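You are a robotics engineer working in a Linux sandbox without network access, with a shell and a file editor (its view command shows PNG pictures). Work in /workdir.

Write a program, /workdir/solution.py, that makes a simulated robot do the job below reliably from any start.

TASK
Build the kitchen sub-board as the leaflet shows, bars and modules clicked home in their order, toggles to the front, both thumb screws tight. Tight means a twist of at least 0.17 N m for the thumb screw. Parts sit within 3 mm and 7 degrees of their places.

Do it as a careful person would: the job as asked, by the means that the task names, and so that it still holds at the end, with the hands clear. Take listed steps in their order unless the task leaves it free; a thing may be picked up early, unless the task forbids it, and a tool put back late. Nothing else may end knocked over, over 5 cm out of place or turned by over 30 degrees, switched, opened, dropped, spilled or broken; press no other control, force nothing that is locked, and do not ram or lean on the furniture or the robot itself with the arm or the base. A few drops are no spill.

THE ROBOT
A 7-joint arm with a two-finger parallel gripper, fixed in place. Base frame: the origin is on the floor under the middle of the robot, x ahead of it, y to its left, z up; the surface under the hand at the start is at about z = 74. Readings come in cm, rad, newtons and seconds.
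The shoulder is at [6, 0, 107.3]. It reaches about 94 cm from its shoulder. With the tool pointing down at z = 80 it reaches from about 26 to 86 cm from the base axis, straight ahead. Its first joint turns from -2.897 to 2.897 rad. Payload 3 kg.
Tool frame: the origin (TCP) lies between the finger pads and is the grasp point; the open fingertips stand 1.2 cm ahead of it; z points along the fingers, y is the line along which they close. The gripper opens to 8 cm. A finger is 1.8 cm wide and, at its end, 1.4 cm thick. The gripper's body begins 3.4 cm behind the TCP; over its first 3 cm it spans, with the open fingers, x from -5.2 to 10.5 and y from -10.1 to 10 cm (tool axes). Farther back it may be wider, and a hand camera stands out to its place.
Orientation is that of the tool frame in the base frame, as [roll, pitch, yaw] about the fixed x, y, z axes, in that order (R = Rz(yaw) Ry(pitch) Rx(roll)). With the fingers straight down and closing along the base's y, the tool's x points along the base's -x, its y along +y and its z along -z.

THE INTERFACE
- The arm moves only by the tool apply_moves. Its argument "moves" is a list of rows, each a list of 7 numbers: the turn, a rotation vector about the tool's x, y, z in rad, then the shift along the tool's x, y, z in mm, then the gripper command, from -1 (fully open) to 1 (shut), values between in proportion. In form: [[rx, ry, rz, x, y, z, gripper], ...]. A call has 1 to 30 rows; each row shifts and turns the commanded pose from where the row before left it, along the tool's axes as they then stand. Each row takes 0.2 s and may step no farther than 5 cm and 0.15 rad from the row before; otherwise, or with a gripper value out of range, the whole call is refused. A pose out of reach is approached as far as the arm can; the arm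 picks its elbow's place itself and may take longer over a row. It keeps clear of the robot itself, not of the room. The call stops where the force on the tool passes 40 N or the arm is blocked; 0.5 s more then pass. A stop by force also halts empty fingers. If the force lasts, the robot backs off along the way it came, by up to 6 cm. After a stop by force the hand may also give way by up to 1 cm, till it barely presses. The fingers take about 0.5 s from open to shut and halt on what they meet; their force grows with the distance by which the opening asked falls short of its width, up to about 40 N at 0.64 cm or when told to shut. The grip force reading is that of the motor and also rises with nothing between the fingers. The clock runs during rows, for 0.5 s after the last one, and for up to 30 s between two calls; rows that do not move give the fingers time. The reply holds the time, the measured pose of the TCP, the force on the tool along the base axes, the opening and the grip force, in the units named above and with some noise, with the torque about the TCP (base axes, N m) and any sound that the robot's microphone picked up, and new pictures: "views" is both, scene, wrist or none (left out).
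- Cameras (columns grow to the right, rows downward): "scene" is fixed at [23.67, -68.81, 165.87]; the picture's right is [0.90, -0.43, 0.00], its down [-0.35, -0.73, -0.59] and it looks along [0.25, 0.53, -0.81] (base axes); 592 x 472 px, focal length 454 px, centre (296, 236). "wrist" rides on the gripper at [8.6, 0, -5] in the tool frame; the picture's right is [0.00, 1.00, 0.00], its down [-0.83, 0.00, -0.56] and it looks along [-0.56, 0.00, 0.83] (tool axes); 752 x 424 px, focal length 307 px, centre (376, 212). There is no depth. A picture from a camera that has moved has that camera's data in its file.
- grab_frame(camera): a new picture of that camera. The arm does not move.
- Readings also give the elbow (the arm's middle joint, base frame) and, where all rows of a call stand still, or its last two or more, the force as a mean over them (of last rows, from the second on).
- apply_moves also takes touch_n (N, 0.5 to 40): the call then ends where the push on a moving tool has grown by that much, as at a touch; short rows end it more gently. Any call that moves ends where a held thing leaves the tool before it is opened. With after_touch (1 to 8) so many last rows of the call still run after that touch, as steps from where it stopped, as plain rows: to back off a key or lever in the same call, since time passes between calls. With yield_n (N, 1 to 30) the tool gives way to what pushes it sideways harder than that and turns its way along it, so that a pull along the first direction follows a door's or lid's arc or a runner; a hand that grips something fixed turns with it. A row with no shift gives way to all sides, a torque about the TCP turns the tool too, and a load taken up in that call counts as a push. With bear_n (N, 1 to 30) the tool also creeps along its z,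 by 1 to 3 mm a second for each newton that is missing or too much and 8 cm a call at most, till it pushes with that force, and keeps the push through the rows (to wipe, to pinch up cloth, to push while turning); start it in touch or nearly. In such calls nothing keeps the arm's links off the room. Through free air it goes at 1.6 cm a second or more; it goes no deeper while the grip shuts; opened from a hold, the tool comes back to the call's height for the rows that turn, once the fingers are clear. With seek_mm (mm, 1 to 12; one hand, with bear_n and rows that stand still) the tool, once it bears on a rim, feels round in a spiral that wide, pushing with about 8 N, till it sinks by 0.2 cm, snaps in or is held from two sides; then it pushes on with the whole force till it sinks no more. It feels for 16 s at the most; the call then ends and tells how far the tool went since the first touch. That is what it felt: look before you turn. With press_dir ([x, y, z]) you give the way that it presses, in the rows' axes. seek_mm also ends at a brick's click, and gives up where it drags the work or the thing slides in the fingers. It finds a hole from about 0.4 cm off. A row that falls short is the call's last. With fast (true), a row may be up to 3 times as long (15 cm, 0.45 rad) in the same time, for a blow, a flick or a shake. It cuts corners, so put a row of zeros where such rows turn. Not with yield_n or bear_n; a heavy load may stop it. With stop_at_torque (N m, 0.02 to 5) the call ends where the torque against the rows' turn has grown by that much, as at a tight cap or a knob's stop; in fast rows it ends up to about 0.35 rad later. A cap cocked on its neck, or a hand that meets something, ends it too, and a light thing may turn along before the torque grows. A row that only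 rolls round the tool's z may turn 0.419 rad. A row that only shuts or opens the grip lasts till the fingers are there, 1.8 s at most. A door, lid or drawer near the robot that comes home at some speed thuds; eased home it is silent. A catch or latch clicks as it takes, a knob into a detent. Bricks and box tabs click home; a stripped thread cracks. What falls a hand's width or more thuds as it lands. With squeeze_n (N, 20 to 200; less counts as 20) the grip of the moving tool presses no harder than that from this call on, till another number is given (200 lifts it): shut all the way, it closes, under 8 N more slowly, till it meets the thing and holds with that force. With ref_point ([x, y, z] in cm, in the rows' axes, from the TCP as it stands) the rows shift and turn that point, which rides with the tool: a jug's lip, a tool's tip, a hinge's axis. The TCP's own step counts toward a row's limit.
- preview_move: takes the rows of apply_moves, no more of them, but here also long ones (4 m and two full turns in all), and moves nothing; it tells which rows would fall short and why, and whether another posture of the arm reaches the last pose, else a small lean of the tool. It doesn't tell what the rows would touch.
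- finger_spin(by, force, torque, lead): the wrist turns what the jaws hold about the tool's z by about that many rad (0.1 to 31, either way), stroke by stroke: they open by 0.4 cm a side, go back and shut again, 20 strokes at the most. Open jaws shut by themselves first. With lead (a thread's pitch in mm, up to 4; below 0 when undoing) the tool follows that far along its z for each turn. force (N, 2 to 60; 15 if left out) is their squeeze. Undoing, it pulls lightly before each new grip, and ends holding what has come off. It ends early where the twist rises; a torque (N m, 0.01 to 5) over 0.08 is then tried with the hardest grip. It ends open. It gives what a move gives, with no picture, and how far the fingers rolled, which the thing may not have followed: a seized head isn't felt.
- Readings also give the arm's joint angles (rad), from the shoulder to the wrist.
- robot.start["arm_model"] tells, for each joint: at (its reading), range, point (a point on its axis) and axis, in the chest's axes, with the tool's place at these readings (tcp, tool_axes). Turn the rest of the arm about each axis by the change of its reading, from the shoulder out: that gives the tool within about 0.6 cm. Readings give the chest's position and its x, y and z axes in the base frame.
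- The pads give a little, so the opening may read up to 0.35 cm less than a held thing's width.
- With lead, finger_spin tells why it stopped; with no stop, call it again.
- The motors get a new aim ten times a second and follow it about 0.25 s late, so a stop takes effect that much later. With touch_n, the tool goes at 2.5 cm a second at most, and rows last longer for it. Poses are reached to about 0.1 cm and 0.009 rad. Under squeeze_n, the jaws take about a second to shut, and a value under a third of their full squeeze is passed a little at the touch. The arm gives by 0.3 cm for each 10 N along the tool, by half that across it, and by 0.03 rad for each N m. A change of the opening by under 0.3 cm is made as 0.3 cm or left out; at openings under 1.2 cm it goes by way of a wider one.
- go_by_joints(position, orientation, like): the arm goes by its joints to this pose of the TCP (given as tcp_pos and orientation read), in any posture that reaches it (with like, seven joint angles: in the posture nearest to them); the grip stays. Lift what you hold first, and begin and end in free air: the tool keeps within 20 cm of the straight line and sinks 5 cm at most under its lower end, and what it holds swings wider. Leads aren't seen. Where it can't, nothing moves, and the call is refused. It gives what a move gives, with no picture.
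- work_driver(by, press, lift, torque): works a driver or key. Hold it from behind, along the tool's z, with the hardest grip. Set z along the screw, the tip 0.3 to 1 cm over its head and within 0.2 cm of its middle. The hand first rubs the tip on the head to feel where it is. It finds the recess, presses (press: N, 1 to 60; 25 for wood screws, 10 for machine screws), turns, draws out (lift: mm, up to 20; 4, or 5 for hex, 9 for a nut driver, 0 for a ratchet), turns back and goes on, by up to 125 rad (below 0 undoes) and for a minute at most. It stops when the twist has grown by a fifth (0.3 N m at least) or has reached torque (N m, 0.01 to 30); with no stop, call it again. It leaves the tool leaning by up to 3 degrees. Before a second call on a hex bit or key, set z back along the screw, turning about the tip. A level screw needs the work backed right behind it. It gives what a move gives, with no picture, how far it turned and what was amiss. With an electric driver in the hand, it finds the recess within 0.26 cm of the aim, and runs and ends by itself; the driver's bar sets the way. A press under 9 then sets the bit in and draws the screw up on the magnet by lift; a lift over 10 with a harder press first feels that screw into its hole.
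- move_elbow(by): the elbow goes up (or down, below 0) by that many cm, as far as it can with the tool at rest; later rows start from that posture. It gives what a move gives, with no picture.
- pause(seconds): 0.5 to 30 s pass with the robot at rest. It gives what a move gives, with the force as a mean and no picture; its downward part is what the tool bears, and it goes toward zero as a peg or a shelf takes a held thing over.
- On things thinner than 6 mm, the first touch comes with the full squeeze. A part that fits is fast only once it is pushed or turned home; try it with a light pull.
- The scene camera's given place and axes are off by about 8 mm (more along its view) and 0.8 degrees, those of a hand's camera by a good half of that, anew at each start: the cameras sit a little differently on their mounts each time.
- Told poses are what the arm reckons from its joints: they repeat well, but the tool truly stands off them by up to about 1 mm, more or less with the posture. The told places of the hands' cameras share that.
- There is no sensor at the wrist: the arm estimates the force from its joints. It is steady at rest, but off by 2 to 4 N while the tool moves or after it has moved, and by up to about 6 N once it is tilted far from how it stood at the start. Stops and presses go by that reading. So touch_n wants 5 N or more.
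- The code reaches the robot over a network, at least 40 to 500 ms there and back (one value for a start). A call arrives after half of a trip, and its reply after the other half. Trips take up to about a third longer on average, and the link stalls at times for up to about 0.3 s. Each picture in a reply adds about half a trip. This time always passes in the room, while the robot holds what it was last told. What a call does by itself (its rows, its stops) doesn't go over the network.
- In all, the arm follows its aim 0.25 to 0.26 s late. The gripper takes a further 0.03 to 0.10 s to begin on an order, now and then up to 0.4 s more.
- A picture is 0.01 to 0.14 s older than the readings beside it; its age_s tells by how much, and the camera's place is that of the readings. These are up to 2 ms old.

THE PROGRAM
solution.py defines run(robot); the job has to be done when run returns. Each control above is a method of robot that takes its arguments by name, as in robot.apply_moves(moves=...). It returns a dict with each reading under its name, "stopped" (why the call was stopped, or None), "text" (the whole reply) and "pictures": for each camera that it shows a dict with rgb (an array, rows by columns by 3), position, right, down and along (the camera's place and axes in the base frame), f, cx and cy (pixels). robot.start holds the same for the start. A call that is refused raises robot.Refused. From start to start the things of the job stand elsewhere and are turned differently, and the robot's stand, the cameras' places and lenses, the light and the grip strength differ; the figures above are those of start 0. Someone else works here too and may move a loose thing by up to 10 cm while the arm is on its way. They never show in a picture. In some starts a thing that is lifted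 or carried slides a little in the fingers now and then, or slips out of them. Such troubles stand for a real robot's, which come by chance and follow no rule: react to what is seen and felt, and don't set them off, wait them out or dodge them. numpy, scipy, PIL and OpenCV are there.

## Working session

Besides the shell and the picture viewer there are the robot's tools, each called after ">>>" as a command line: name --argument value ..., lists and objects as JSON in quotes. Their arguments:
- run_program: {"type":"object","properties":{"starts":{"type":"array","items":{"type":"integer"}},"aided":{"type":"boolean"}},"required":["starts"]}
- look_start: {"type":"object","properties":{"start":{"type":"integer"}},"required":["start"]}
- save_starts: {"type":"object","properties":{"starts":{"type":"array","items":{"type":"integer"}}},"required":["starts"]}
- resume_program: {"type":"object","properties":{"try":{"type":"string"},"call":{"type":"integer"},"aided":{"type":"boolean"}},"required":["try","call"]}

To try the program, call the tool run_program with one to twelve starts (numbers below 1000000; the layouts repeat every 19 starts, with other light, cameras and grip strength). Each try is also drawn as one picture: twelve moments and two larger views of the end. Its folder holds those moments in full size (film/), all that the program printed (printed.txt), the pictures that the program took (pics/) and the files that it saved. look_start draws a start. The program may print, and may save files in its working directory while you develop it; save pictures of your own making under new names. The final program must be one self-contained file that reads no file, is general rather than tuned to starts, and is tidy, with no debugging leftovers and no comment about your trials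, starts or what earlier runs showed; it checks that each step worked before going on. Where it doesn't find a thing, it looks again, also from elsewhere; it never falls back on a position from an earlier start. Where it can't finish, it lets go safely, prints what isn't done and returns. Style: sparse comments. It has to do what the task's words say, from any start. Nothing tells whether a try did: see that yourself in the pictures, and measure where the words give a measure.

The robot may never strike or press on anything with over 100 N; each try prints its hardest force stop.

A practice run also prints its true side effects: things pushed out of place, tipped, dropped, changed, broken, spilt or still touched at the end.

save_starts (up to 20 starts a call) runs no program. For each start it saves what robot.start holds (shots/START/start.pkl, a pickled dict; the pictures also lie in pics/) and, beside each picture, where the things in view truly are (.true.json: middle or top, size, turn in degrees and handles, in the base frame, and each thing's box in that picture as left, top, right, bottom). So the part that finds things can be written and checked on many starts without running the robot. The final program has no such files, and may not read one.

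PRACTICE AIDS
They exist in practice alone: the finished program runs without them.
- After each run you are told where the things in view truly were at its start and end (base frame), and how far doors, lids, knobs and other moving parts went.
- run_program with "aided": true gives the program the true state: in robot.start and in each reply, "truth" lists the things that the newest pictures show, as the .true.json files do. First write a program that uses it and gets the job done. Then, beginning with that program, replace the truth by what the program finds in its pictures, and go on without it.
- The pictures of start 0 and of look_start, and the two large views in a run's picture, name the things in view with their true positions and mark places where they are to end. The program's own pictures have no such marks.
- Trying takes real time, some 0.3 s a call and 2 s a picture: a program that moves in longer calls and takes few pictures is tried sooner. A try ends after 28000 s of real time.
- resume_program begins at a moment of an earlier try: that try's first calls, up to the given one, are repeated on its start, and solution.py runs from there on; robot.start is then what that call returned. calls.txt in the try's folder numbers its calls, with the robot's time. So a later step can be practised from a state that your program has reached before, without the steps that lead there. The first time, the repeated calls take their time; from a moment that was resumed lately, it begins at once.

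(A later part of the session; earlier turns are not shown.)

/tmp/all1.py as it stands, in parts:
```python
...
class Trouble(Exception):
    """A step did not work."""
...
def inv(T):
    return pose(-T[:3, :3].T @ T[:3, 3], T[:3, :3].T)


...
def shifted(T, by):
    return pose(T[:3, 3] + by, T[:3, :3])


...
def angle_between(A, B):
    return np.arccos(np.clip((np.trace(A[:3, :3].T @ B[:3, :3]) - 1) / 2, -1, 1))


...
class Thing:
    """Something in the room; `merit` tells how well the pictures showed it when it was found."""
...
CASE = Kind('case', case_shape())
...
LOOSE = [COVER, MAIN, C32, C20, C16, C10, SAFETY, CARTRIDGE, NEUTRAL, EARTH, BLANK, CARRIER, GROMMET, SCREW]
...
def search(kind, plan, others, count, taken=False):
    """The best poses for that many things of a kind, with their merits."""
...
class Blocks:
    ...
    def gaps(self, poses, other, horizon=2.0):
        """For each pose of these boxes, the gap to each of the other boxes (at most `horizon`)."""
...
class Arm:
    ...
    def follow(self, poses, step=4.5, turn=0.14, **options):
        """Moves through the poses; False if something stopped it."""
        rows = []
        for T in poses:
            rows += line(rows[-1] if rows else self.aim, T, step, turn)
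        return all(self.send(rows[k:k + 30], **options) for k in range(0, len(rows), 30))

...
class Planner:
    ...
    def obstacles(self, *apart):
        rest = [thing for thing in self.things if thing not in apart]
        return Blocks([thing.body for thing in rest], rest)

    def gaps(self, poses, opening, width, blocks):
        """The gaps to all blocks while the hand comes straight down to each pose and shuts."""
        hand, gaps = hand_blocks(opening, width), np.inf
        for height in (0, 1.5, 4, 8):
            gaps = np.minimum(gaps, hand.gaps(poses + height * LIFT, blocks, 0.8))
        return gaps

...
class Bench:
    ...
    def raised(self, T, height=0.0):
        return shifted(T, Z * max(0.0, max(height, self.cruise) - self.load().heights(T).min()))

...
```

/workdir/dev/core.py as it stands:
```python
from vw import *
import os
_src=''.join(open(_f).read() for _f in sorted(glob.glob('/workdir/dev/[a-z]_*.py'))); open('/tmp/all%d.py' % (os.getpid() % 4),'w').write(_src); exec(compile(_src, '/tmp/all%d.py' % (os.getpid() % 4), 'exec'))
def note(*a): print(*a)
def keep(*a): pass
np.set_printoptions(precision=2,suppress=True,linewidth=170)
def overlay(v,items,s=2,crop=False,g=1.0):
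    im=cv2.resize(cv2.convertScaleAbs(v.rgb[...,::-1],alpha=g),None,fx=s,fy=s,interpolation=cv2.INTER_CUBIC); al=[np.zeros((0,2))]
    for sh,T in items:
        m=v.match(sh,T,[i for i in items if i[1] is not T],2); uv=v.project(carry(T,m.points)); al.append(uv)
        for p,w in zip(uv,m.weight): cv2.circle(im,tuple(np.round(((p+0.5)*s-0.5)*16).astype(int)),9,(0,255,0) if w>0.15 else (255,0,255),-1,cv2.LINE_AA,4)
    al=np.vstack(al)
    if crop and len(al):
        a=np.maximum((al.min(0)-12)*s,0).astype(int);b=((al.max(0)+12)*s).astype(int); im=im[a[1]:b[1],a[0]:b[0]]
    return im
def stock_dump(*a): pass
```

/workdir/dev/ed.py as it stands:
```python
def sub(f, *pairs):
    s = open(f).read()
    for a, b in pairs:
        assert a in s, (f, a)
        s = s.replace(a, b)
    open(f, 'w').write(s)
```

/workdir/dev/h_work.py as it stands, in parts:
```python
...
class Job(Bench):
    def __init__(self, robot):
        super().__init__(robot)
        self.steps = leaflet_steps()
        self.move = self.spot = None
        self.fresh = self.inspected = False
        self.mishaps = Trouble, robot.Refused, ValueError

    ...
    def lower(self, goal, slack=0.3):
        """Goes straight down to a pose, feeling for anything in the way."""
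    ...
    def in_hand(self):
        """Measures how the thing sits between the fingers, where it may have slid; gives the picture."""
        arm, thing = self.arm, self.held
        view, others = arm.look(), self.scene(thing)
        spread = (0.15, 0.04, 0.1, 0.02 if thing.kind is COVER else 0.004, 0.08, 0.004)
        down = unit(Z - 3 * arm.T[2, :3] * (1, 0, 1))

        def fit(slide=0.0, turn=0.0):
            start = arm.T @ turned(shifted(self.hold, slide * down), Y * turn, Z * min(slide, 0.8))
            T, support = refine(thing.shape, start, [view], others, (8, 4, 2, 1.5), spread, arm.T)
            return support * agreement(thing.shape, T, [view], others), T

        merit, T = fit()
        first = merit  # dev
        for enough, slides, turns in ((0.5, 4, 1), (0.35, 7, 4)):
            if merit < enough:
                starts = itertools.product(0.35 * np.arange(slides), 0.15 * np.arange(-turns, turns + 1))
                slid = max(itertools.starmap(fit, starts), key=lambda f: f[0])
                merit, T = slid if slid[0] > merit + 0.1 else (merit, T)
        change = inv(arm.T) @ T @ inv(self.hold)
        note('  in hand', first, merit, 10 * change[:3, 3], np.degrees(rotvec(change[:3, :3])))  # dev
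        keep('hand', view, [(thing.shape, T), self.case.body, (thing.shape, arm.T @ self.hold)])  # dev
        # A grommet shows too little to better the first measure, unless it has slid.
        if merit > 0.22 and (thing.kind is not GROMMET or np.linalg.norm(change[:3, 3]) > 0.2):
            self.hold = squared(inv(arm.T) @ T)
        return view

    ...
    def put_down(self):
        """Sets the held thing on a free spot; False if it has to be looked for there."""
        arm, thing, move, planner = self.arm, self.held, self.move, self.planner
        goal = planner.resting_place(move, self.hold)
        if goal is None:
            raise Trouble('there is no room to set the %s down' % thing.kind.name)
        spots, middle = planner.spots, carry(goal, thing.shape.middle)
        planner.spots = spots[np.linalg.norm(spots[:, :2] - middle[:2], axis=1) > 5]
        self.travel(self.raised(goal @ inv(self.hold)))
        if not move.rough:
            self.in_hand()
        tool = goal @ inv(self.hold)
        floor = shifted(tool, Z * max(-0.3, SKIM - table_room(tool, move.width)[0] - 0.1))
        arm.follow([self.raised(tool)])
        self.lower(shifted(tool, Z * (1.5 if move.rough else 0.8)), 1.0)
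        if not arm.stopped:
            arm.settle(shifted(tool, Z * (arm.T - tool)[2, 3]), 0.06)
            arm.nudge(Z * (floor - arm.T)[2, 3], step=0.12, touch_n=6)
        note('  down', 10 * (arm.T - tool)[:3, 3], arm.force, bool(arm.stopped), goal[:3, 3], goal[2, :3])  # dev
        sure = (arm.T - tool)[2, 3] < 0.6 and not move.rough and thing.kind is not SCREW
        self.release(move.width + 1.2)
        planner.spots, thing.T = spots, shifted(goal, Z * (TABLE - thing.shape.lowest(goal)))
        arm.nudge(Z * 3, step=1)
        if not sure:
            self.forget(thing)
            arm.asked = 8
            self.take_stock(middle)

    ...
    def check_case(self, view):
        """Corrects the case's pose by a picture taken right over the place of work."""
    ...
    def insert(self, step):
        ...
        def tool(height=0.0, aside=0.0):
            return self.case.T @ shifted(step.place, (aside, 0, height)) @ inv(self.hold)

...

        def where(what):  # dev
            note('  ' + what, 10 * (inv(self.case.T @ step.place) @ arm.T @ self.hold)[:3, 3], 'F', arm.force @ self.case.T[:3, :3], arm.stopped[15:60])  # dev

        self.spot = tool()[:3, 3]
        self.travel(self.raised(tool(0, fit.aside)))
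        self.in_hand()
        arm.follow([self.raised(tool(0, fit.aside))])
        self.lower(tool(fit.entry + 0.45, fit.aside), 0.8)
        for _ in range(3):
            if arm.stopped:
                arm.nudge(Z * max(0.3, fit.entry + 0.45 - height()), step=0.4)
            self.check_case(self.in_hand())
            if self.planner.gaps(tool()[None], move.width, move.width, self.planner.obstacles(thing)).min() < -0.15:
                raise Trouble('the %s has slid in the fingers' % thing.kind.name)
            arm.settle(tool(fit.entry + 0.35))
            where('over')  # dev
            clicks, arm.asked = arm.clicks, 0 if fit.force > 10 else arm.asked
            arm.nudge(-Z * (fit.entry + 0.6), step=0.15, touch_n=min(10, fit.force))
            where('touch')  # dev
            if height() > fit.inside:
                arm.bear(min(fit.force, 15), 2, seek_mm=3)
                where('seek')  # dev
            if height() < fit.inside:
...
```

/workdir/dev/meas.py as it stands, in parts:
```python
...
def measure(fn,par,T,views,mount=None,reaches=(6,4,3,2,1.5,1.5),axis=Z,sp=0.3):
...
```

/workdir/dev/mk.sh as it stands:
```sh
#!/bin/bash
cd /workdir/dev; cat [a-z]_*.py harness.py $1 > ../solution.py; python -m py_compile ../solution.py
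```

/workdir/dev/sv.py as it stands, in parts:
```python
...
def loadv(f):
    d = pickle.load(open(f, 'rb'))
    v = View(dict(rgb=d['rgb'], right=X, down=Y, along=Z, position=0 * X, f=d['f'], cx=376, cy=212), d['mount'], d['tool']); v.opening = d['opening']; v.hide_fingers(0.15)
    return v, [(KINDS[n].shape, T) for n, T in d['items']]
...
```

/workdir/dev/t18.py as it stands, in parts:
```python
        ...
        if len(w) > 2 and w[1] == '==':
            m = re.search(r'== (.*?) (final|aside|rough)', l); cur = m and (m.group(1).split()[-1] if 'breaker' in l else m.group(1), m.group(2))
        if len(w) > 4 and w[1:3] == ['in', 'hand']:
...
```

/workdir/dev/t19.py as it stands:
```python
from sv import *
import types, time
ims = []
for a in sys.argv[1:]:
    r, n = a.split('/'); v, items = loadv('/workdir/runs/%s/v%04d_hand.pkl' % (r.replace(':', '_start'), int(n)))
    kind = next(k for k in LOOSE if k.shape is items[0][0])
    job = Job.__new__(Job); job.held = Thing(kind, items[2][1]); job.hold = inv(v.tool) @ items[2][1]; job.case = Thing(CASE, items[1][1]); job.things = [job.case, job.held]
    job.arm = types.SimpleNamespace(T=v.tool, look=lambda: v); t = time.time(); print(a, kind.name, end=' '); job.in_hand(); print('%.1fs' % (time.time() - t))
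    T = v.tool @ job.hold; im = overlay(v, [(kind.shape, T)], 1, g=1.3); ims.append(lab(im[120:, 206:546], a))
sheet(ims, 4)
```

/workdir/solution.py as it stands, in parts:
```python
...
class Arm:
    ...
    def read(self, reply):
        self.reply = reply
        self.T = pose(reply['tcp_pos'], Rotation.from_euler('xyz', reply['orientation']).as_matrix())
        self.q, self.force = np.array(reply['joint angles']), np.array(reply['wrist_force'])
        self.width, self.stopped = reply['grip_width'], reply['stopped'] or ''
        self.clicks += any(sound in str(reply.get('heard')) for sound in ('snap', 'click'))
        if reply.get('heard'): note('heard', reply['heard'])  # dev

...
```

```bash
cd /workdir/dev; export OMP_NUM_THREADS=1 OPENBLAS_NUM_THREADS=1
cat > t20.py <<'EOF'
from sv import *
import types, time, re, glob
for f in sorted(glob.glob('/workdir/runs/02[6-8]*/log.txt')):
    cur = None
    for l in open(f):
        w = l.split()
        if len(w) > 2 and w[1] == '==':
            m = re.search(r'== (.*?) (final|aside|rough)', l); cur = m and m.group(2)
        if len(w) > 4 and w[1:3] == ['in', 'hand'] and float(w[4]) < 0.36:
            p = f.replace('log.txt', 'v%04d_hand.pkl' % int(w[0]))
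            v, items = loadv(p)
            kind = next(k for k in LOOSE if k.shape is items[0][0])
            job = Job.__new__(Job); job.held = Thing(kind, items[2][1]); job.hold = inv(v.tool) @ items[2][1]; job.case = Thing(CASE, items[1][1]); job.things = [job.case, job.held]
            job.arm = types.SimpleNamespace(T=v.tool, look=lambda: v); t = time.time(); print(f.split('/')[3], w[0], kind.name, cur, 'logged', w[4], end=' '); job.in_hand()
EOF
timeout 550 python t20.py 2>&1 | sed -E 's/ +/ /g' | cut -c1-170
```

```text
026_start33 156 neutral bar final logged 0.34 in hand 0.3407989913890833 0.3407989913890833 [ 0.06 -0.06 0.09] [ 0.01 -0.14 0. ]
026_start35 586 32 A breaker final logged 0.19 in hand 0.09547766909543959 0.09547766909543959 [ 0.05 0.04 -0.18] [ 0.01 -0.52 0.01]
026_start36 291 grommet final logged 0.31 in hand 0.2977287466263646 0.47822337400730247 [ 0. -0.27 0.03] [ 0. 34.28 -0.02]
026_start36 336 neutral bar aside logged 0.18 in hand 0.014792682643733951 0.12485378660013678 [1.26 0. 3.1 ] [0. 8.02 0. ]
026_start36 354 neutral bar final logged 0.26 in hand 0.24989251075309182 0.24989251075309182 [-0.2 -0.12 -0.02] [0. 1.64 0.01]
026_start36 358 neutral bar final logged 0.23 in hand 0.2337844374222455 0.2337844374222455 [ 0.04 -0.05 0.01] [-0. 0.64 0.01]
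026_start37 666 thumb screw aside logged 0.00 in hand 0.0 0.0 [-0. 0. -0.] [-0. 0. 0.]
027_start40 133 grommet final logged 0.34 in hand 0.3431024309414046 0.5440336475620632 [-0.28 0.1 -0.19] [ 0. 34.56 0.01]
027_start40 153 grommet final logged 0.32 in hand 0.32334551500629266 0.5693515210116147 [-0.13 0.13 -0.1 ] [ 0. 33.31 0.01]
027_start40 161 grommet final logged 0.29 in hand 0.2943504720845512 0.5705791249422493 [-0.01 0.16 -0.03] [-0. 34.58 0.01]
027_start42 243 neutral bar aside logged 0.21 in hand 0.09956409402510441 0.31652729400118296 [ 1.98 -0.01 5.59] [ 0. 17.1 -0. ]
027_start42 264 neutral bar final logged 0.31 in hand 0.30438199782690173 0.30438199782690173 [-0.34 0.07 0.01] [-0. 0.07 0.01]
027_start42 268 neutral bar final logged 0.28 in hand 0.28132847205699596 0.28132847205699596 [-0.45 0. -0.19] [ 0. -0.35 0. ]
027_start43 523 16 A breaker final logged 0.28 in hand 0.17311376596966963 0.17311376596966963 [ 0.07 0.14 -0.11] [ 0.01 -0.16 0.02]
027_start43 634 cover final logged 0.28 in hand 0.47852700007070653 0.47852700007070653 [-0.33 -0.06 0.66] [-0.68 -0.02 0.01]
027_start43 637 cover final logged 0.34 in hand 0.33508388648302734 0.33508388648302734 [0.3 0.01 0. ] [ 0.26 0.56 -0.03]
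028_start45 196 neutral bar final logged 0.34 in hand 0.340715071040887 0.340715071040887 [ 0.08 0.01 -0.18] [-0.01 -0.06 0.03]
028_start45 651 cover final logged 0.35 in hand 0.3481033278069405 0.3481033278069405 [ 0.54 -0.17 0.11] [-0.07 -0.02 0.01]
028_start47 785 blank module final logged 0.15 in hand 0.12591007906732563 0.263786125904378 [-7.2 -0.01 18.81] [ 0. -34.2 -0. ]
028_start47 792 blank module final logged 0.00 in hand 0.0007129416803383101 0.15522293467928114 [-0.46 0. -0.28] [ 0. -37.6 -0.01]
028_start47 893 cover final logged 0.34 in hand 0.3731795478497757 0.3731795478497757 [ 0.22 -0.1 0.01] [-0.12 -0.21 0. ]
028_start48 590 16 A breaker final logged 0.09 in hand 0.09002886677588029 0.7239514095739896 [ 0.03 -0.03 16.01] [-0.05 0.4 0.01]
028_start48 596 16 A breaker final logged 0.05 in hand 0.054371631041340386 0.41540552377795464 [-0.95 0.16 16.52] [-0.07 0.57 0.01]
028_start50 806 10 A breaker final logged 0.11 in hand 0.1242893050302169 0.6760384092327093 [-2.08 0.02 18.19] [ -0.08 -18.9 0.01]
028_start50 812 10 A breaker final logged 0.04 in hand 0.010716928955763391 0.44411966402701525 [-4.86 -0.23 19.7 ] [ 0. -19.35 0.04]
028_start53 659 thumb screw aside logged 0.00 in hand 0.0 0.0 [-0. 0. 0.] [-0. -0. -0.]
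```

```bash
cd /workdir/dev; export OMP_NUM_THREADS=1 OPENBLAS_NUM_THREADS=1
awk '$1>=255 && $1<=320' ../runs/026_start36/log.txt | sed -E 's/ +/ /g' | cut -c1-170; echo; awk '$1>=100 && $1<=200' ../runs/027_start40/log.txt | sed -E 's/ +/ /g' | cut -c1-170
python t19.py 026:36/291 027:40/133 027:40/153 027:40/161 027:42/243 026:36/336 026:37/666 028:53/659
```

```text
261 anyhow grommet [0.59 0.53 0.53 0.52] [3, 5, 13]
261 add grommet 0.59 [45.03 35.41 76.32] [-0.01 0.93 0.37]
261 == grommet aside [ 0. -1.25 2.52] 2.86 [23.46] [45.03 35.41 76.32] t=626
263 relook 0.64/0.59 [ 0.6 1.53 -0. ] 0.06
266 second 0.60 [ 0.01 -0.06 0.06] 0.20
268 width 2.85 23.80 off [ 0.28 0.09 -0.39] [-0.1 0.03 0.06]
273 in hand 0.59 0.59 [-0.69 0. -0.39] [ 0.01 -0.75 -0.01]
277 down [-0.24 0.15 -1.18] [ 0.5 -2. 1.6] True [53.24 9.65 74. ] [0. 0. 1.]
279 == grommet final [0. 0. 1.66] 0.98 [0.] [53.24 9.65 75.23] t=682
282 relook 0.64/0.59 [-1.42 -0.87 -0. ] 0.48
286 second 0.54 [ 0.18 0.15 -0.25] 0.01
287 width 0.96 23.50 off [-0.75 0.08 1.33] [-0.26 0. 0.21]
291 in hand 0.31 0.31 [ 0.17 -0.11 -0.09] [-0.02 -1.35 -0.01]
295 in hand 0.46 0.46 [-0.98 -0.06 -0.24] [-0.02 -0.13 -0. ]
295 case 0.56 [-0.03 0.27 0. ]
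297 over [-0.11 0.3 29.11] F [ 1.34 0.35 -0. ] 
298 touch [-0.73 -0.47 20.31] F [ 2.34 -2.19 2.4 ] 10: the force on the tool changed by as much 
299 seek [ 0.85 -0.4 -0.29] F [ 2.12 -1.27 1. ] 2: it sank and bears again, or is held from t
300 press [ 0.87 0.2 -0.48] F [ 2.13 -6.94 13.79] 
304 after 0.65 [ 0.13 -0.45 0.75] home True
304 == neutral bar aside [ 3.35 -1.05 1.18] 2.36 [45.] [40.8 11.7 74.77] t=732
307 short [ 0.01 -0.08 0.35] [-0.01 0. 0. ] [ 0.35 -0.14 0.03 2.93 -2.6 0.47 -0.24] [0.1] False
309 relook 0.87/0.60 [-0.05 -0.07 -0. ] 0.24
312 second 0.85 [-0.03 0.06 -0.26] 0.00
313 width 2.37 20.90 off [-0.13 -0.36 0.99] [0.23 0.31 0.02]
318 in hand 0.38 0.38 [-0.34 -0.13 -0.13] [ 0.07 0.06 -0.07]

101 relook 0.75/0.51 [-0.84 0.42 0. ] 2.63
104 second 0.66 [0.31 0.04 0.4 ] 0.00
105 width 0.97 20.00 off [ 0.35 -0.48 0.61] [ 0.35 -0.27 -0.02]
110 in hand 0.59 0.59 [-0.76 0.06 -0.34] [ 0.01 -0.53 0. ]
113 in hand 0.57 0.57 [-0.77 0.02 -0.32] [ 0. -0.37 0.01]
113 case 0.59 [ 0.14 0.14 -0.28]
114 over [ 0.07 -0.1 28.54] F [-0.35 -0.35 -0.4 ] 
115 touch [-0.04 0.2 -0.06] F [-0.22 -2.19 5.9 ] 
116 press [-0.04 0.38 -0.16] F [ 0.2 -7.43 16.2 ] 
120 after 0.73 [ 0.41 0.29 -0.69] home True
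120 == grommet final [0. 0. 1.66] 0.98 [0.05] [75.15 0.01 75.24] t=304
123 relook 0.71/0.53 [ 0.28 0.58 -0. ] 2.27
126 second 0.58 [ 0.51 -0.24 -0.89] 0.36
127 width 0.97 19.30 off [0.18 0.59 0.11] [-0.36 0.35 -0.44]
130 short [ 0.11 -0.05 0.45] [ 0.01 0.01 -0.01] [ 1.26 0.78 -0.67 1.67 0.57 0.9 1.15] [0.59] False
131 elbow [ 1.26 0.78 -0.67 1.67 0.57 0.9 1.15] [ 0.8 0.65 -0.12 1.7 0.08 0.8 1.43] [19.0, 24.01, 125.2] [24.6, 17.68, 127.5] 127.58
133 in hand 0.34 0.34 [-0.2 0.06 -0.14] [ 0.01 0.21 -0. ]
136 in hand 0.39 0.39 [-0.04 0.16 -0.04] [0.01 0.12 0.01]
136 case 0.55 [0.03 0.3 0. ]
140 over [ 0.09 -0.1 29.13] F [-0.14 -1.56 -0.2 ] 
141 touch [-0.04 0.04 19.73] F [ 0.56 -0.57 1. ] 11: the force on the tool changed by as much 
142 seek [ 0.52 -0.41 18.35] F [ 0. -0.71 -0.4 ] 2: it sank and bears again, or is held from t
144 in hand 0.37 0.37 [ 0.01 0.11 -0.07] [0.01 0.51 0. ]
144 case 0.56 [ 0.1 -0.17 0.21]
149 over [-0.05 -0.52 28.62] F [ 0.5 0.92 -0.6 ] 
150 touch [-0.12 0.4 18.42] F [-0.57 -1.13 1.5 ] 11: the force on the tool changed by as much 
151 seek [-4.49 0.19 18.44] F [-0.21 -1.34 0.8 ] 2: it sank and bears again, or is held from t
153 in hand 0.32 0.32 [0.06 0.01 0.04] [ 0.01 -0.41 -0. ]
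153 case 0.59 [-0.15 0.02 -0.01]
154 over [-0.2 0.03 29.13] F [ 0.71 -0.28 -0.3 ] 
155 touch [ 0.02 0.53 18.73] F [ 1.13 -1.41 0.1 ] 11: the force on the tool changed by as much 
156 seek [-2.56 -0.37 17.95] F [ 1.27 -0.28 5.7 ] 
157 TROUBLE the grommet does not go in [57.82 43.2 80.19] t=402
159 short [0.78 0.37 1.14] [-0.02 -0.02 0.02] [ 0.1 0.61 -0.03 1.79 0.06 0.76 0.05] [1.13] False
161 in hand 0.29 0.29 [-0.04 0.22 -0.1 ] [-0.01 0.27 0.01]
164 down [-0.38 0.01 -1.44] [-1. -0.7 0. ] True [72.19 4.91 74. ] [0. 0. 1.]
177 == grommet final [0. 0. 1.66] 0.98 [0.] [72.19 4.91 75.23] t=450
179 relook 0.73/0.53 [-0.98 -0.05 -0. ] 0.32
182 second 0.62 [-0.01 -0.04 -0.02] 0.08
183 width 0.97 18.80 off [ 0.39 -0.59 0.1 ] [ 0.21 -0.17 -0.02]
187 in hand 0.37 0.52 [-0.73 0.04 -0.46] [ 0.01 9.86 -0. ]
190 in hand 0.45 0.45 [-0.22 0.11 -0.15] [0.02 0.01 0. ]
190 case 0.59 [ 0.42 -0.09 0.07]
193 over [ 0.01 -0.06 28.78] F [ 0.14 -0.28 -0.9 ] 
194 touch [-0.27 0.36 20.08] F [ 0.57 -1.56 -0.2 ] 10: the force on the tool changed by as much 
195 seek [ 0.58 0.08 -1.11] F [0.49 0.35 0.8 ] 2: it sank and bears again, or is held from t
196 press [ 0.58 0.52 -1.21] F [ 0.2 -6.44 13.7 ] 
200 after 0.70 [ 0.51 0.25 -0.32] home True
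200 == neutral bar final [-2.68 0. 3.14] 0.82 [0.05] [55.69 10.43 75.21] t=506
026:36/291 grommet   in hand 0.2977287466263646 0.47822337400730247 [ 0.   -0.27  0.03] [ 0.   34.28 -0.02]
1.4s
027:40/133 grommet   in hand 0.3431024309414046 0.5440336475620632 [-0.28  0.1  -0.19] [ 0.   34.56  0.01]
1.2s
027:40/153 grommet   in hand 0.32334551500629266 0.5693515210116147 [-0.13  0.13 -0.1 ] [ 0.   33.31  0.01]
1.2s
027:40/161 grommet   in hand 0.2943504720845512 0.5705791249422493 [-0.01  0.16 -0.03] [-0.   34.58  0.01]
0.6s
027:42/243 neutral bar   in hand 0.09956409402510441 0.31652729400118296 [ 1.98 -0.01  5.59] [ 0.  17.1 -0. ]
1.3s
026:36/336 neutral bar   in hand 0.014792682643733951 0.12485378660013678 [1.26 0.   3.1 ] [0.   8.02 0.  ]
0.6s
026:37/666 thumb screw   in hand 0.0 0.0 [-0.  0. -0.] [-0.  0.  0.]
0.5s
028:53/659 thumb screw   in hand 0.0 0.0 [-0.  0.  0.] [-0. -0. -0.]
0.5s
```

View /workdir/v/t.png

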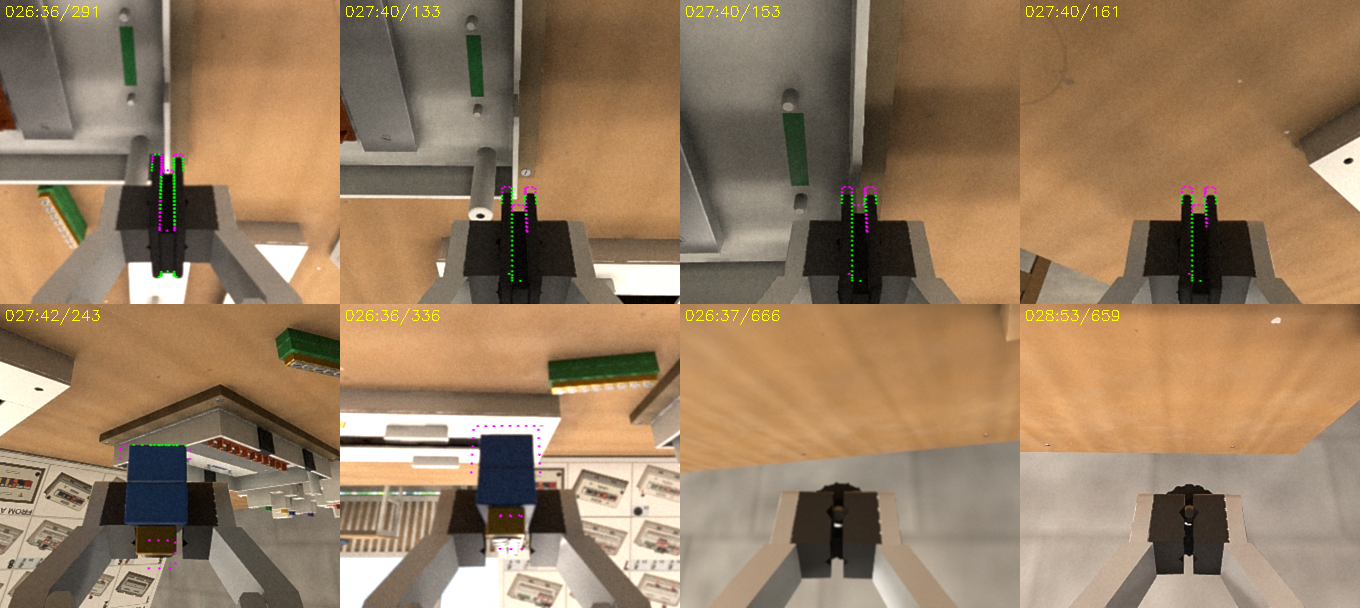

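```bash
cd /workdir/dev; export OMP_NUM_THREADS=1 OPENBLAS_NUM_THREADS=1
cat > /tmp/e1.py <<'EOF'
from ed import sub
sub('h_work.py',
("""        for enough, slides, turns in ((0.5, 4, 1), (0.35, 7, 4)):
            if merit < enough:
                starts = itertools.product(0.35 * np.arange(slides), 0.15 * np.arange(-turns, turns + 1))
                slid = max(itertools.starmap(fit, starts), key=lambda f: f[0])
                merit, T = slid if slid[0] > merit + 0.1 else (merit, T)
""",
"""        for enough, least, slides, turns in ((0.5, 0, 4, 1), (0.3, 0.4, 7, 4)):
            if merit < enough:
                starts = itertools.product(0.35 * np.arange(slides), 0.15 * np.arange(-turns, turns + 1))
                slid = max(itertools.starmap(fit, starts), key=lambda f: f[0])
                merit, T = slid if slid[0] > max(least, merit + 0.1) else (merit, T)
"""),
("""        self.lower(shifted(tool, Z * (1.5 if move.rough else 0.8)), 1.0)
""",
"""        self.lower(shifted(tool, Z * (1.5 if move.rough else 0.8)), 1.0 if move.rough else 2.0)
"""),
("""        def where(what):  # dev
""",
"""        def measure():
            view, slide = self.in_hand(), self.hold @ move.grip
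            room = self.planner.gaps(tool()[None], move.width, move.width, self.planner.obstacles(thing)).min()
            if room < -0.15 or np.linalg.norm(slide[:3, 3]) > 1.2 or angle_between(slide, np.eye(4)) > 0.3:
                raise Trouble('the %s has slid in the fingers' % thing.kind.name)
            return view

        def where(what):  # dev
"""),
("""        self.in_hand()
        arm.follow([self.raised(tool(0, fit.aside))])
""",
"""        measure()
        arm.follow([self.raised(tool(0, fit.aside))])
"""),
("""            self.check_case(self.in_hand())
            if self.planner.gaps(tool()[None], move.width, move.width, self.planner.obstacles(thing)).min() < -0.15:
                raise Trouble('the %s has slid in the fingers' % thing.kind.name)
""",
"""            self.check_case(measure())
"""))
EOF
cp /tmp/e1.py e1_tmp.py; python e1_tmp.py; rm e1_tmp.py; ls [a-z]_*.py; python - <<'EOF'
import glob, re, numpy as np
rows=[]
for f in sorted(glob.glob('/workdir/runs/02[5-8]*/log.txt')):
    cur=None
    for l in open(f):
        w=l.split()
        if len(w)>2 and w[1]=='==':
            m=re.search(r'== (.*?) (final|aside|rough)', l); cur=m and m.groups()
        if len(w)>4 and w[1:3]==['in','hand']:
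            v=[np.array(x.split(),float) for x in re.findall(r'\[([^\]]*)\]', l)]
            if np.linalg.norm(v[0])>3 or np.abs(v[1]).max()>6: print(f.split('/')[3],cur,' '.join(l.split()))
EOF
```

```text
a_geom.py
b_parts.py
c_view.py
d_find.py
d_free.py
e_arm.py
f_plan.py
g_job.py
h_work.py
i_main.py
025_start31 ('grommet', 'final') 52 in hand 0.49 0.63 [ 0.56 -0.06 3.5 ] [ 0.03 -6.15 -0.01]
025_start31 ('grommet', 'final') 175 in hand 0.29 0.57 [ 0.87 -0.01 10.91] [ 0.03 -6.79 0. ]
025_start31 ('grommet', 'aside') 428 in hand 0.33 0.49 [-4.36 0.12 5.25] [-0.02 -0.65 0.02]
025_start31 ('32 A breaker', 'aside') 956 in hand 0.19 0.65 [-2.19 -0.14 7.6 ] [ 0.05 0.75 -0.03]
025_start31 ('10 A breaker', 'aside') 1177 in hand 0.28 0.54 [-0.89 0.01 10.37] [-0.01 0.09 0. ]
025_start32 ('grommet', 'aside') 296 in hand 0.46 0.62 [-4.83 -0.09 4.64] [ 0.03 -2.58 0.03]
025_start32 ('20 A breaker', 'aside') 1484 in hand 0.19 0.73 [-0.54 -0.04 4.39] [0.01 3.61 0.03]
025_start32 ('cover', 'final') 1792 in hand 0.12 0.53 [ 0.68 -0.09 4.3 ] [-0.44 0.05 -0. ]
026_start36 ('neutral bar', 'aside') 336 in hand 0.03 0.18 [ 2.78 -0. 6.58] [-0. 7.56 0. ]
026_start36 ('surge carrier', 'final') 493 in hand 0.25 0.59 [-0.61 0.07 6.58] [-0.1 3.2 0.06]
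026_start46 ('cover', 'final') 693 in hand 0.09 0.43 [0.14 0.49 6.55] [-0.66 -0.37 0.07]
027_start40 ('grommet', 'final') 55 in hand 0.48 0.67 [-0.83 0.03 -0.56] [-0.01 -9.69 0. ]
027_start40 ('grommet', 'final') 187 in hand 0.37 0.52 [-0.73 0.04 -0.46] [ 0.01 9.86 -0. ]
027_start42 ('neutral bar', 'aside') 243 in hand 0.10 0.21 [ 1.15 -0. 3.27] [-0. 9.57 -0. ]
027_start42 ('safety switch', 'final') 349 in hand 0.18 0.62 [-0.07 -0.04 6.26] [-0.02 0.43 0.02]
027_start44 ('cover', 'final') 578 in hand 0.19 0.51 [0.47 0.03 3.07] [-0.2 0.02 0.11]
028_start50 ('grommet', 'final') 135 in hand 0.42 0.58 [-0.92 0.05 -0.39] [0.02 8.95 0. ]
```

```bash
cd /workdir/dev; cat d_free.py; cat ed.py; cat core.py
```

```text
# ---------------------------------------------------------------- finding what has fallen anyhow

def sphere(count):
    k = np.arange(count) + 0.5
    z = 1 - 2 * k / count
    return np.c_[np.sqrt(1 - z * z) * np.cos(2.39996 * k), np.sqrt(1 - z * z) * np.sin(2.39996 * k), z]


BEARINGS = sphere(80)[:40].astype(np.float32)
PALE = (WOOD, WHITE, METAL)


def novelty(view, scene):
    """For each pixel: the depth and colour that the known things give it, and of the edges that they do not explain
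    the nearest one's distance, its strength and the normal of its plane through the camera."""
    rows, columns = view.clear.shape
    pixels = np.mgrid[:rows:2, :columns:2][::-1].reshape(2, -1).T + 0.5
    depth, colour, owner = (k.reshape(rows // 2, -1).repeat(2, 0).repeat(2, 1) for k in view.cast(scene, pixels))
    depth = ndimage.maximum_filter(np.minimum(depth, 300), 3).astype(np.float32)
    known = view.clear < 1
    for k, (shape, T) in enumerate(scene):
        points = carry(T, shape.edges(carry(inv(T), view.camera[:3, 3]))[0])
        uv = view.project(points)
        u, v = np.round(uv[sample(depth, uv, -1) > np.abs(carry(inv(view.camera), points)[:, 2]) - 0.2]).astype(int).T
        known[np.clip(v, 0, rows - 1), np.clip(u, 0, columns - 1)] = True
        known |= (owner == k) & (shape is LEAFLET.shape)
    light = cv2.blur(view.image.mean(2), (9, 9)) + 0.1
    slopes = np.array([cv2.Sobel(view.image, -1, *d) for d in ((1, 0), (0, 1))]) / 4.6 / light[..., None]
    slope = np.take_along_axis(slopes, (slopes ** 2).sum(0).argmax(2)[None, ..., None], 3)[..., 0]
    edges = cv2.Canny(*(1000 * slope).astype(np.int16), 35, 55, L2gradient=True) > 0
    edges &= ~ndimage.binary_dilation(known, np.ones((5, 5)))
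    distance, (v, u) = ndimage.distance_transform_edt(~edges, return_indices=True)
    gu, gv = slope[:, v, u]
    normal = np.dstack([gu, gv, -(gu * (u - view.centre[0]) + gv * (v - view.centre[1])) / view.f])
    normal /= np.linalg.norm(normal, axis=2, keepdims=True) + 1e-9
    return depth, colour, distance, np.minimum(np.hypot(gu, gv) / 0.1, 1), normal @ view.camera[:3, :3].T


class Volume:
    """The evidence for a shape at the points of a grid. There is a channel for edges along each bearing,
    one for each of the shape's colours and a last one for any of them."""

    def __init__(self, shape, views, scene, point, half):
        self.shape, self.cell = shape, float(np.clip(shape.radius / 16, 0.25, 0.7))
        self.colours = [c for c in np.unique(shape.colour) if c < OTHER]
        self.margin = int(shape.radius / self.cell) + 2
        self.corner = np.array([point[0] - half, point[1] - half, TABLE])
        size = (int(2 * half / self.cell),) * 2 + (int(17 / self.cell),)
        points = np.float32(self.corner) + self.cell * np.indices(size, np.float32).reshape(3, -1).T
        seen, shares = np.zeros(len(points), np.float32), np.zeros((len(self.colours), len(points)), np.float32)
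        strengths, normals = [], []
        for view in views:
            depth, colour, distance, strength, normal = novelty(view, scene)
            local = carry(inv(view.camera).astype(np.float32), points)
            uv, ahead = view.pixels(local), local[:, 2]
            ids = np.flatnonzero((sample(view.clear, uv) > 0.99) & (ahead > 4) & (sample(depth, uv) > ahead - 0.2))
            u, v = np.round(uv[ids]).astype(int).T
            seen[ids] += 1
            for share, c in zip(shares, self.colours):
                share[ids] += (view.odds[c] * ((c in PALE) | ~ndimage.binary_dilation(colour == c, iterations=2)))[v, u] / 255
            strengths.append(np.zeros(len(points), np.float16)), normals.append(np.zeros((len(points), 3), np.float16))
            strengths[-1][ids] = strength[v, u] * (distance[v, u] < 0.5 + 0.55 * self.cell * view.f / ahead[ids])
            normals[-1][ids] = normal[v, u]
        seen = np.maximum(seen, 3)
        ids = np.flatnonzero((np.array(strengths) > 0).sum(0) > 1)
        strengths, normals = ([k[ids].astype(np.float32) for k in maps] for maps in (strengths, normals))
        channels = np.zeros((len(BEARINGS) + len(shares) + 1, len(points)), np.uint8)
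        for channel, bearing in zip(channels, BEARINGS):
            edges = sum(s * np.exp(-(n @ bearing / 0.25) ** 2) for s, n in zip(strengths, normals))
            channel[ids] = 255 * np.clip((edges - 1) / (0.7 * seen[ids] - 1), 0, 1)
        channels[len(BEARINGS):-1] = 255 * np.minimum(shares / seen / 0.7, 1)
        channels[-1] = 255 * np.minimum(shares.sum(0) / seen, 1) ** 3
        channels = channels.reshape((-1,) + size)
        self.places = self.likely_places(channels)
        for channel in channels[:-1]:
            channel[:] = ndimage.maximum_filter(channel, 3 if shape.radius < 2.5 else 4)
        self.channels = np.pad(channels, [(0, 0)] + [(self.margin, self.margin)] * 3)

    def likely_places(self, channels):
        """The grid points around which there is most to explain."""
        clues = [channels[:len(BEARINGS)].max(0)]
        clues += [channels[len(BEARINGS) + k] for k, c in enumerate(self.colours) if c not in PALE]
        mass = 0
        for clue in clues:
            blurred = ndimage.gaussian_filter((clue[::2, ::2, ::2] / 255) ** 2, 0.28 * self.shape.radius / self.cell, mode='constant')
            mass = mass + blurred / (blurred.max() + 1e-9)
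        mass = mass ** 1.3 / (ndimage.maximum_filter(mass, self.margin) + 1e-9)
        return 2 * np.array(np.unravel_index(np.argsort(-mass, axis=None)[:6000], mass.shape)).T

    def probes(self, up):
        """Points of the shape that show from above when that side is up: on edges, with directions, then in colours."""
        shape, pick = self.shape, np.random.default_rng(0)
        sides = np.array([(0.5, 0, 0.87), (-0.5, 0, 0.87), (0, 0.5, 0.87), (0, -0.5, 0.87)]) @ upright(up)
        points, along = shape.edges(shape.middle + 99 * up)
        shows = sum(shape.cast(eye, points - eye)[0] > 0.999 for eye in shape.middle + 60 * sides)
        edges = np.resize(pick.permutation(np.flatnonzero(shows >= min(2, shows.max()))), 44)
        inner = pick.uniform(shape.low, shape.high, (1500, 3))
        eye = shape.middle + 99 * up
        depth, colour = shape.cast(eye, inner - eye)
        spots, channels = [points[edges]], []
        for k, c in enumerate(self.colours):
            if c not in PALE and (colour == c).sum() > 5:
                ids = np.resize(np.flatnonzero(colour == c), 6)
                spots.append(eye + depth[ids, None] * (inner[ids] - eye)), channels.extend([len(BEARINGS) + k] * 6)
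        spots.append(np.resize(inner[shape.colour_at(inner) >= 0], (28 - len(channels), 3)))
        return np.vstack(spots) - shape.middle, along[edges], channels + [len(self.channels) - 1] * (28 - len(channels))

    def guesses(self, kind, count):
        shape, strides = self.shape, np.array(self.channels.strides)
        step = float(np.clip(1.25 / shape.radius, 0.1, 0.35))
        ups = np.vstack([sphere(int(4 * np.pi / step ** 2)), np.eye(3), -np.eye(3)])
        values, found = self.channels.ravel(), []
        for up in ups[ups[:, 2] > {COVER: 0.8, BLOCK: 0.99}.get(kind, -2)]:
            points, along, channels = self.probes(up)
            places = self.places[self.places[:, 2] * self.cell > (shape.middle @ up - shape.lowest(pose(R=upright(up)))) - 0.6]
            index = (places + self.margin) @ strides[1:]
            for turn in np.arange(0, 2 * np.pi, step) if len(places) else ():
                R = rot(Z * turn) @ upright(up)
                offsets = np.round(points @ R.T / self.cell).astype(int) @ strides[1:]
                offsets += strides[0] * np.r_[np.abs(along @ R.T @ BEARINGS.T).argmax(1), channels]
                some = np.argsort(values[offsets[::4, None] + index].sum(0, np.uint16), kind='stable')[-300:]
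                scores = values[offsets[:, None] + index[some]].mean(0)
                middle = self.corner + self.cell * places[some[scores.argmax()]]
                found.append((scores.max(), pose(middle - R @ shape.middle, R)))
        chosen = []
        for score, T in sorted(found, key=lambda f: -f[0])[:1500]:
            if len(chosen) < count and not any(near(kind, T, other, 0.25 * shape.radius, 1.6 * step) for other in chosen):
                chosen.append(T)
        return chosen


def near(kind, T, other, distance, angle):
    return (np.linalg.norm(carry(T - other, kind.shape.middle)) < distance
            and min(angle_between(T @ S, other) for S in kind.same) < angle)


def search_anyhow(kind, views, others, point, half=20, starts=()):
    """The best pose for a thing that may lie on or lean against others, with its merit."""
    def fit(T):
        merit, T = appraise(kind, T, views, others, FREE)
        return merit * (sunk(kind.shape, T, others) < 0.1), T

    guesses = Volume(kind.shape, views, others, point, half).guesses(kind, 40)
    fits = sorted(map(fit, guesses + list(starts)), key=lambda f: -f[0])
    for _, T in fits[:3]:
        middle = carry(T, kind.shape.middle)
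        fits += [fit(T)] + [fit(shifted(T, axis * by)) for axis in T[:3, :3].T for by in (-0.7, 0.7)]
        fits += [fit(turned(T, axis * np.pi, middle)) for axis in T[:3, :3].T]
    fits.sort(key=lambda f: -f[0])
    note('anyhow', kind.name, np.array([f[0] for f in fits[:1] + [f for f in fits if not near(kind, f[1], fits[0][1], 0.3, 0.15)][:3]]), [k for k, T in enumerate(guesses) if near(kind, T, fits[0][1], 1.2, 0.4)])  # dev
    return max(fits, key=lambda f: f[0] * (1.2 if any(near(kind, f[1], T, 0.4, 0.2) for T in starts) else 1), default=(0.0, None))


def sunk(shape, T, others):
    """The share of a shape that would be inside the table or other things."""
    points = np.random.default_rng(0).uniform(shape.low, shape.high, (600, 3))
    points = carry(T, points[shape.colour_at(points) >= 0])
    inside = points[:, 2] < TABLE - 0.15
    for other, S in others:
        if np.linalg.norm(carry(S, other.middle) - points[0]) < other.radius + 2 * shape.radius:
            inside |= other.colour_at(carry(inv(S), points)) > WOOD
    return inside.mean()
def sub(f, *pairs):
    s = open(f).read()
    for a, b in pairs:
        assert a in s, (f, a)
        s = s.replace(a, b)
    open(f, 'w').write(s)
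from vw import *
import os
_src=''.join(open(_f).read() for _f in sorted(glob.glob('/workdir/dev/[a-z]_*.py'))); open('/tmp/all%d.py' % (os.getpid() % 4),'w').write(_src); exec(compile(_src, '/tmp/all%d.py' % (os.getpid() % 4), 'exec'))
def note(*a): print(*a)
def keep(*a): pass
np.set_printoptions(precision=2,suppress=True,linewidth=170)
def overlay(v,items,s=2,crop=False,g=1.0):
    im=cv2.resize(cv2.convertScaleAbs(v.rgb[...,::-1],alpha=g),None,fx=s,fy=s,interpolation=cv2.INTER_CUBIC); al=[np.zeros((0,2))]
    for sh,T in items:
        m=v.match(sh,T,[i for i in items if i[1] is not T],2); uv=v.project(carry(T,m.points)); al.append(uv)
        for p,w in zip(uv,m.weight): cv2.circle(im,tuple(np.round(((p+0.5)*s-0.5)*16).astype(int)),9,(0,255,0) if w>0.15 else (255,0,255),-1,cv2.LINE_AA,4)
    al=np.vstack(al)
    if crop and len(al):
        a=np.maximum((al.min(0)-12)*s,0).astype(int);b=((al.max(0)+12)*s).astype(int); im=im[a[1]:b[1],a[0]:b[0]]
    return im
def stock_dump(*a): pass
```

```bash
cd /workdir/dev; export OMP_NUM_THREADS=1 OPENBLAS_NUM_THREADS=1
python - <<'EOF'
from ed import sub
sub('h_work.py', ("self.mishaps = Trouble, robot.Refused, ValueError", "self.mishaps = Trouble, robot.Refused, ValueError, cv2.error"))
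EOF
cat > final.py <<'EOF'
import glob, re
src = ''.join(open(f).read() for f in sorted(glob.glob('/workdir/dev/[a-z]_*.py')))
out = ''.join(l for l in src.splitlines(True) if not l.rstrip().endswith('# dev'))
open('/workdir/solution.py', 'w').write(out)
compile(out, 'solution.py', 'exec')
print(len(out.splitlines()), 'lines; longest', max(map(len, out.splitlines())))
EOF
python final.py; python -m pyflakes ../solution.py 2>&1 | head; python -m pycodestyle --version 2>&1 | head -1; awk 'length>120' ../solution.py | wc -l; grep -n 'note(\|keep(\|stock_dump\|traceback\|open(' ../solution.py
./mk.sh x4.py; df -h /workdir | tail -1; du -sh /workdir/runs
```

```text
2274 lines; longest 134
python3.13: No module named pyflakes
python3.13: No module named pycodestyle
20
/dev/vda        252G  8.4G   73G  11% /
6.7G	/workdir/runs
```

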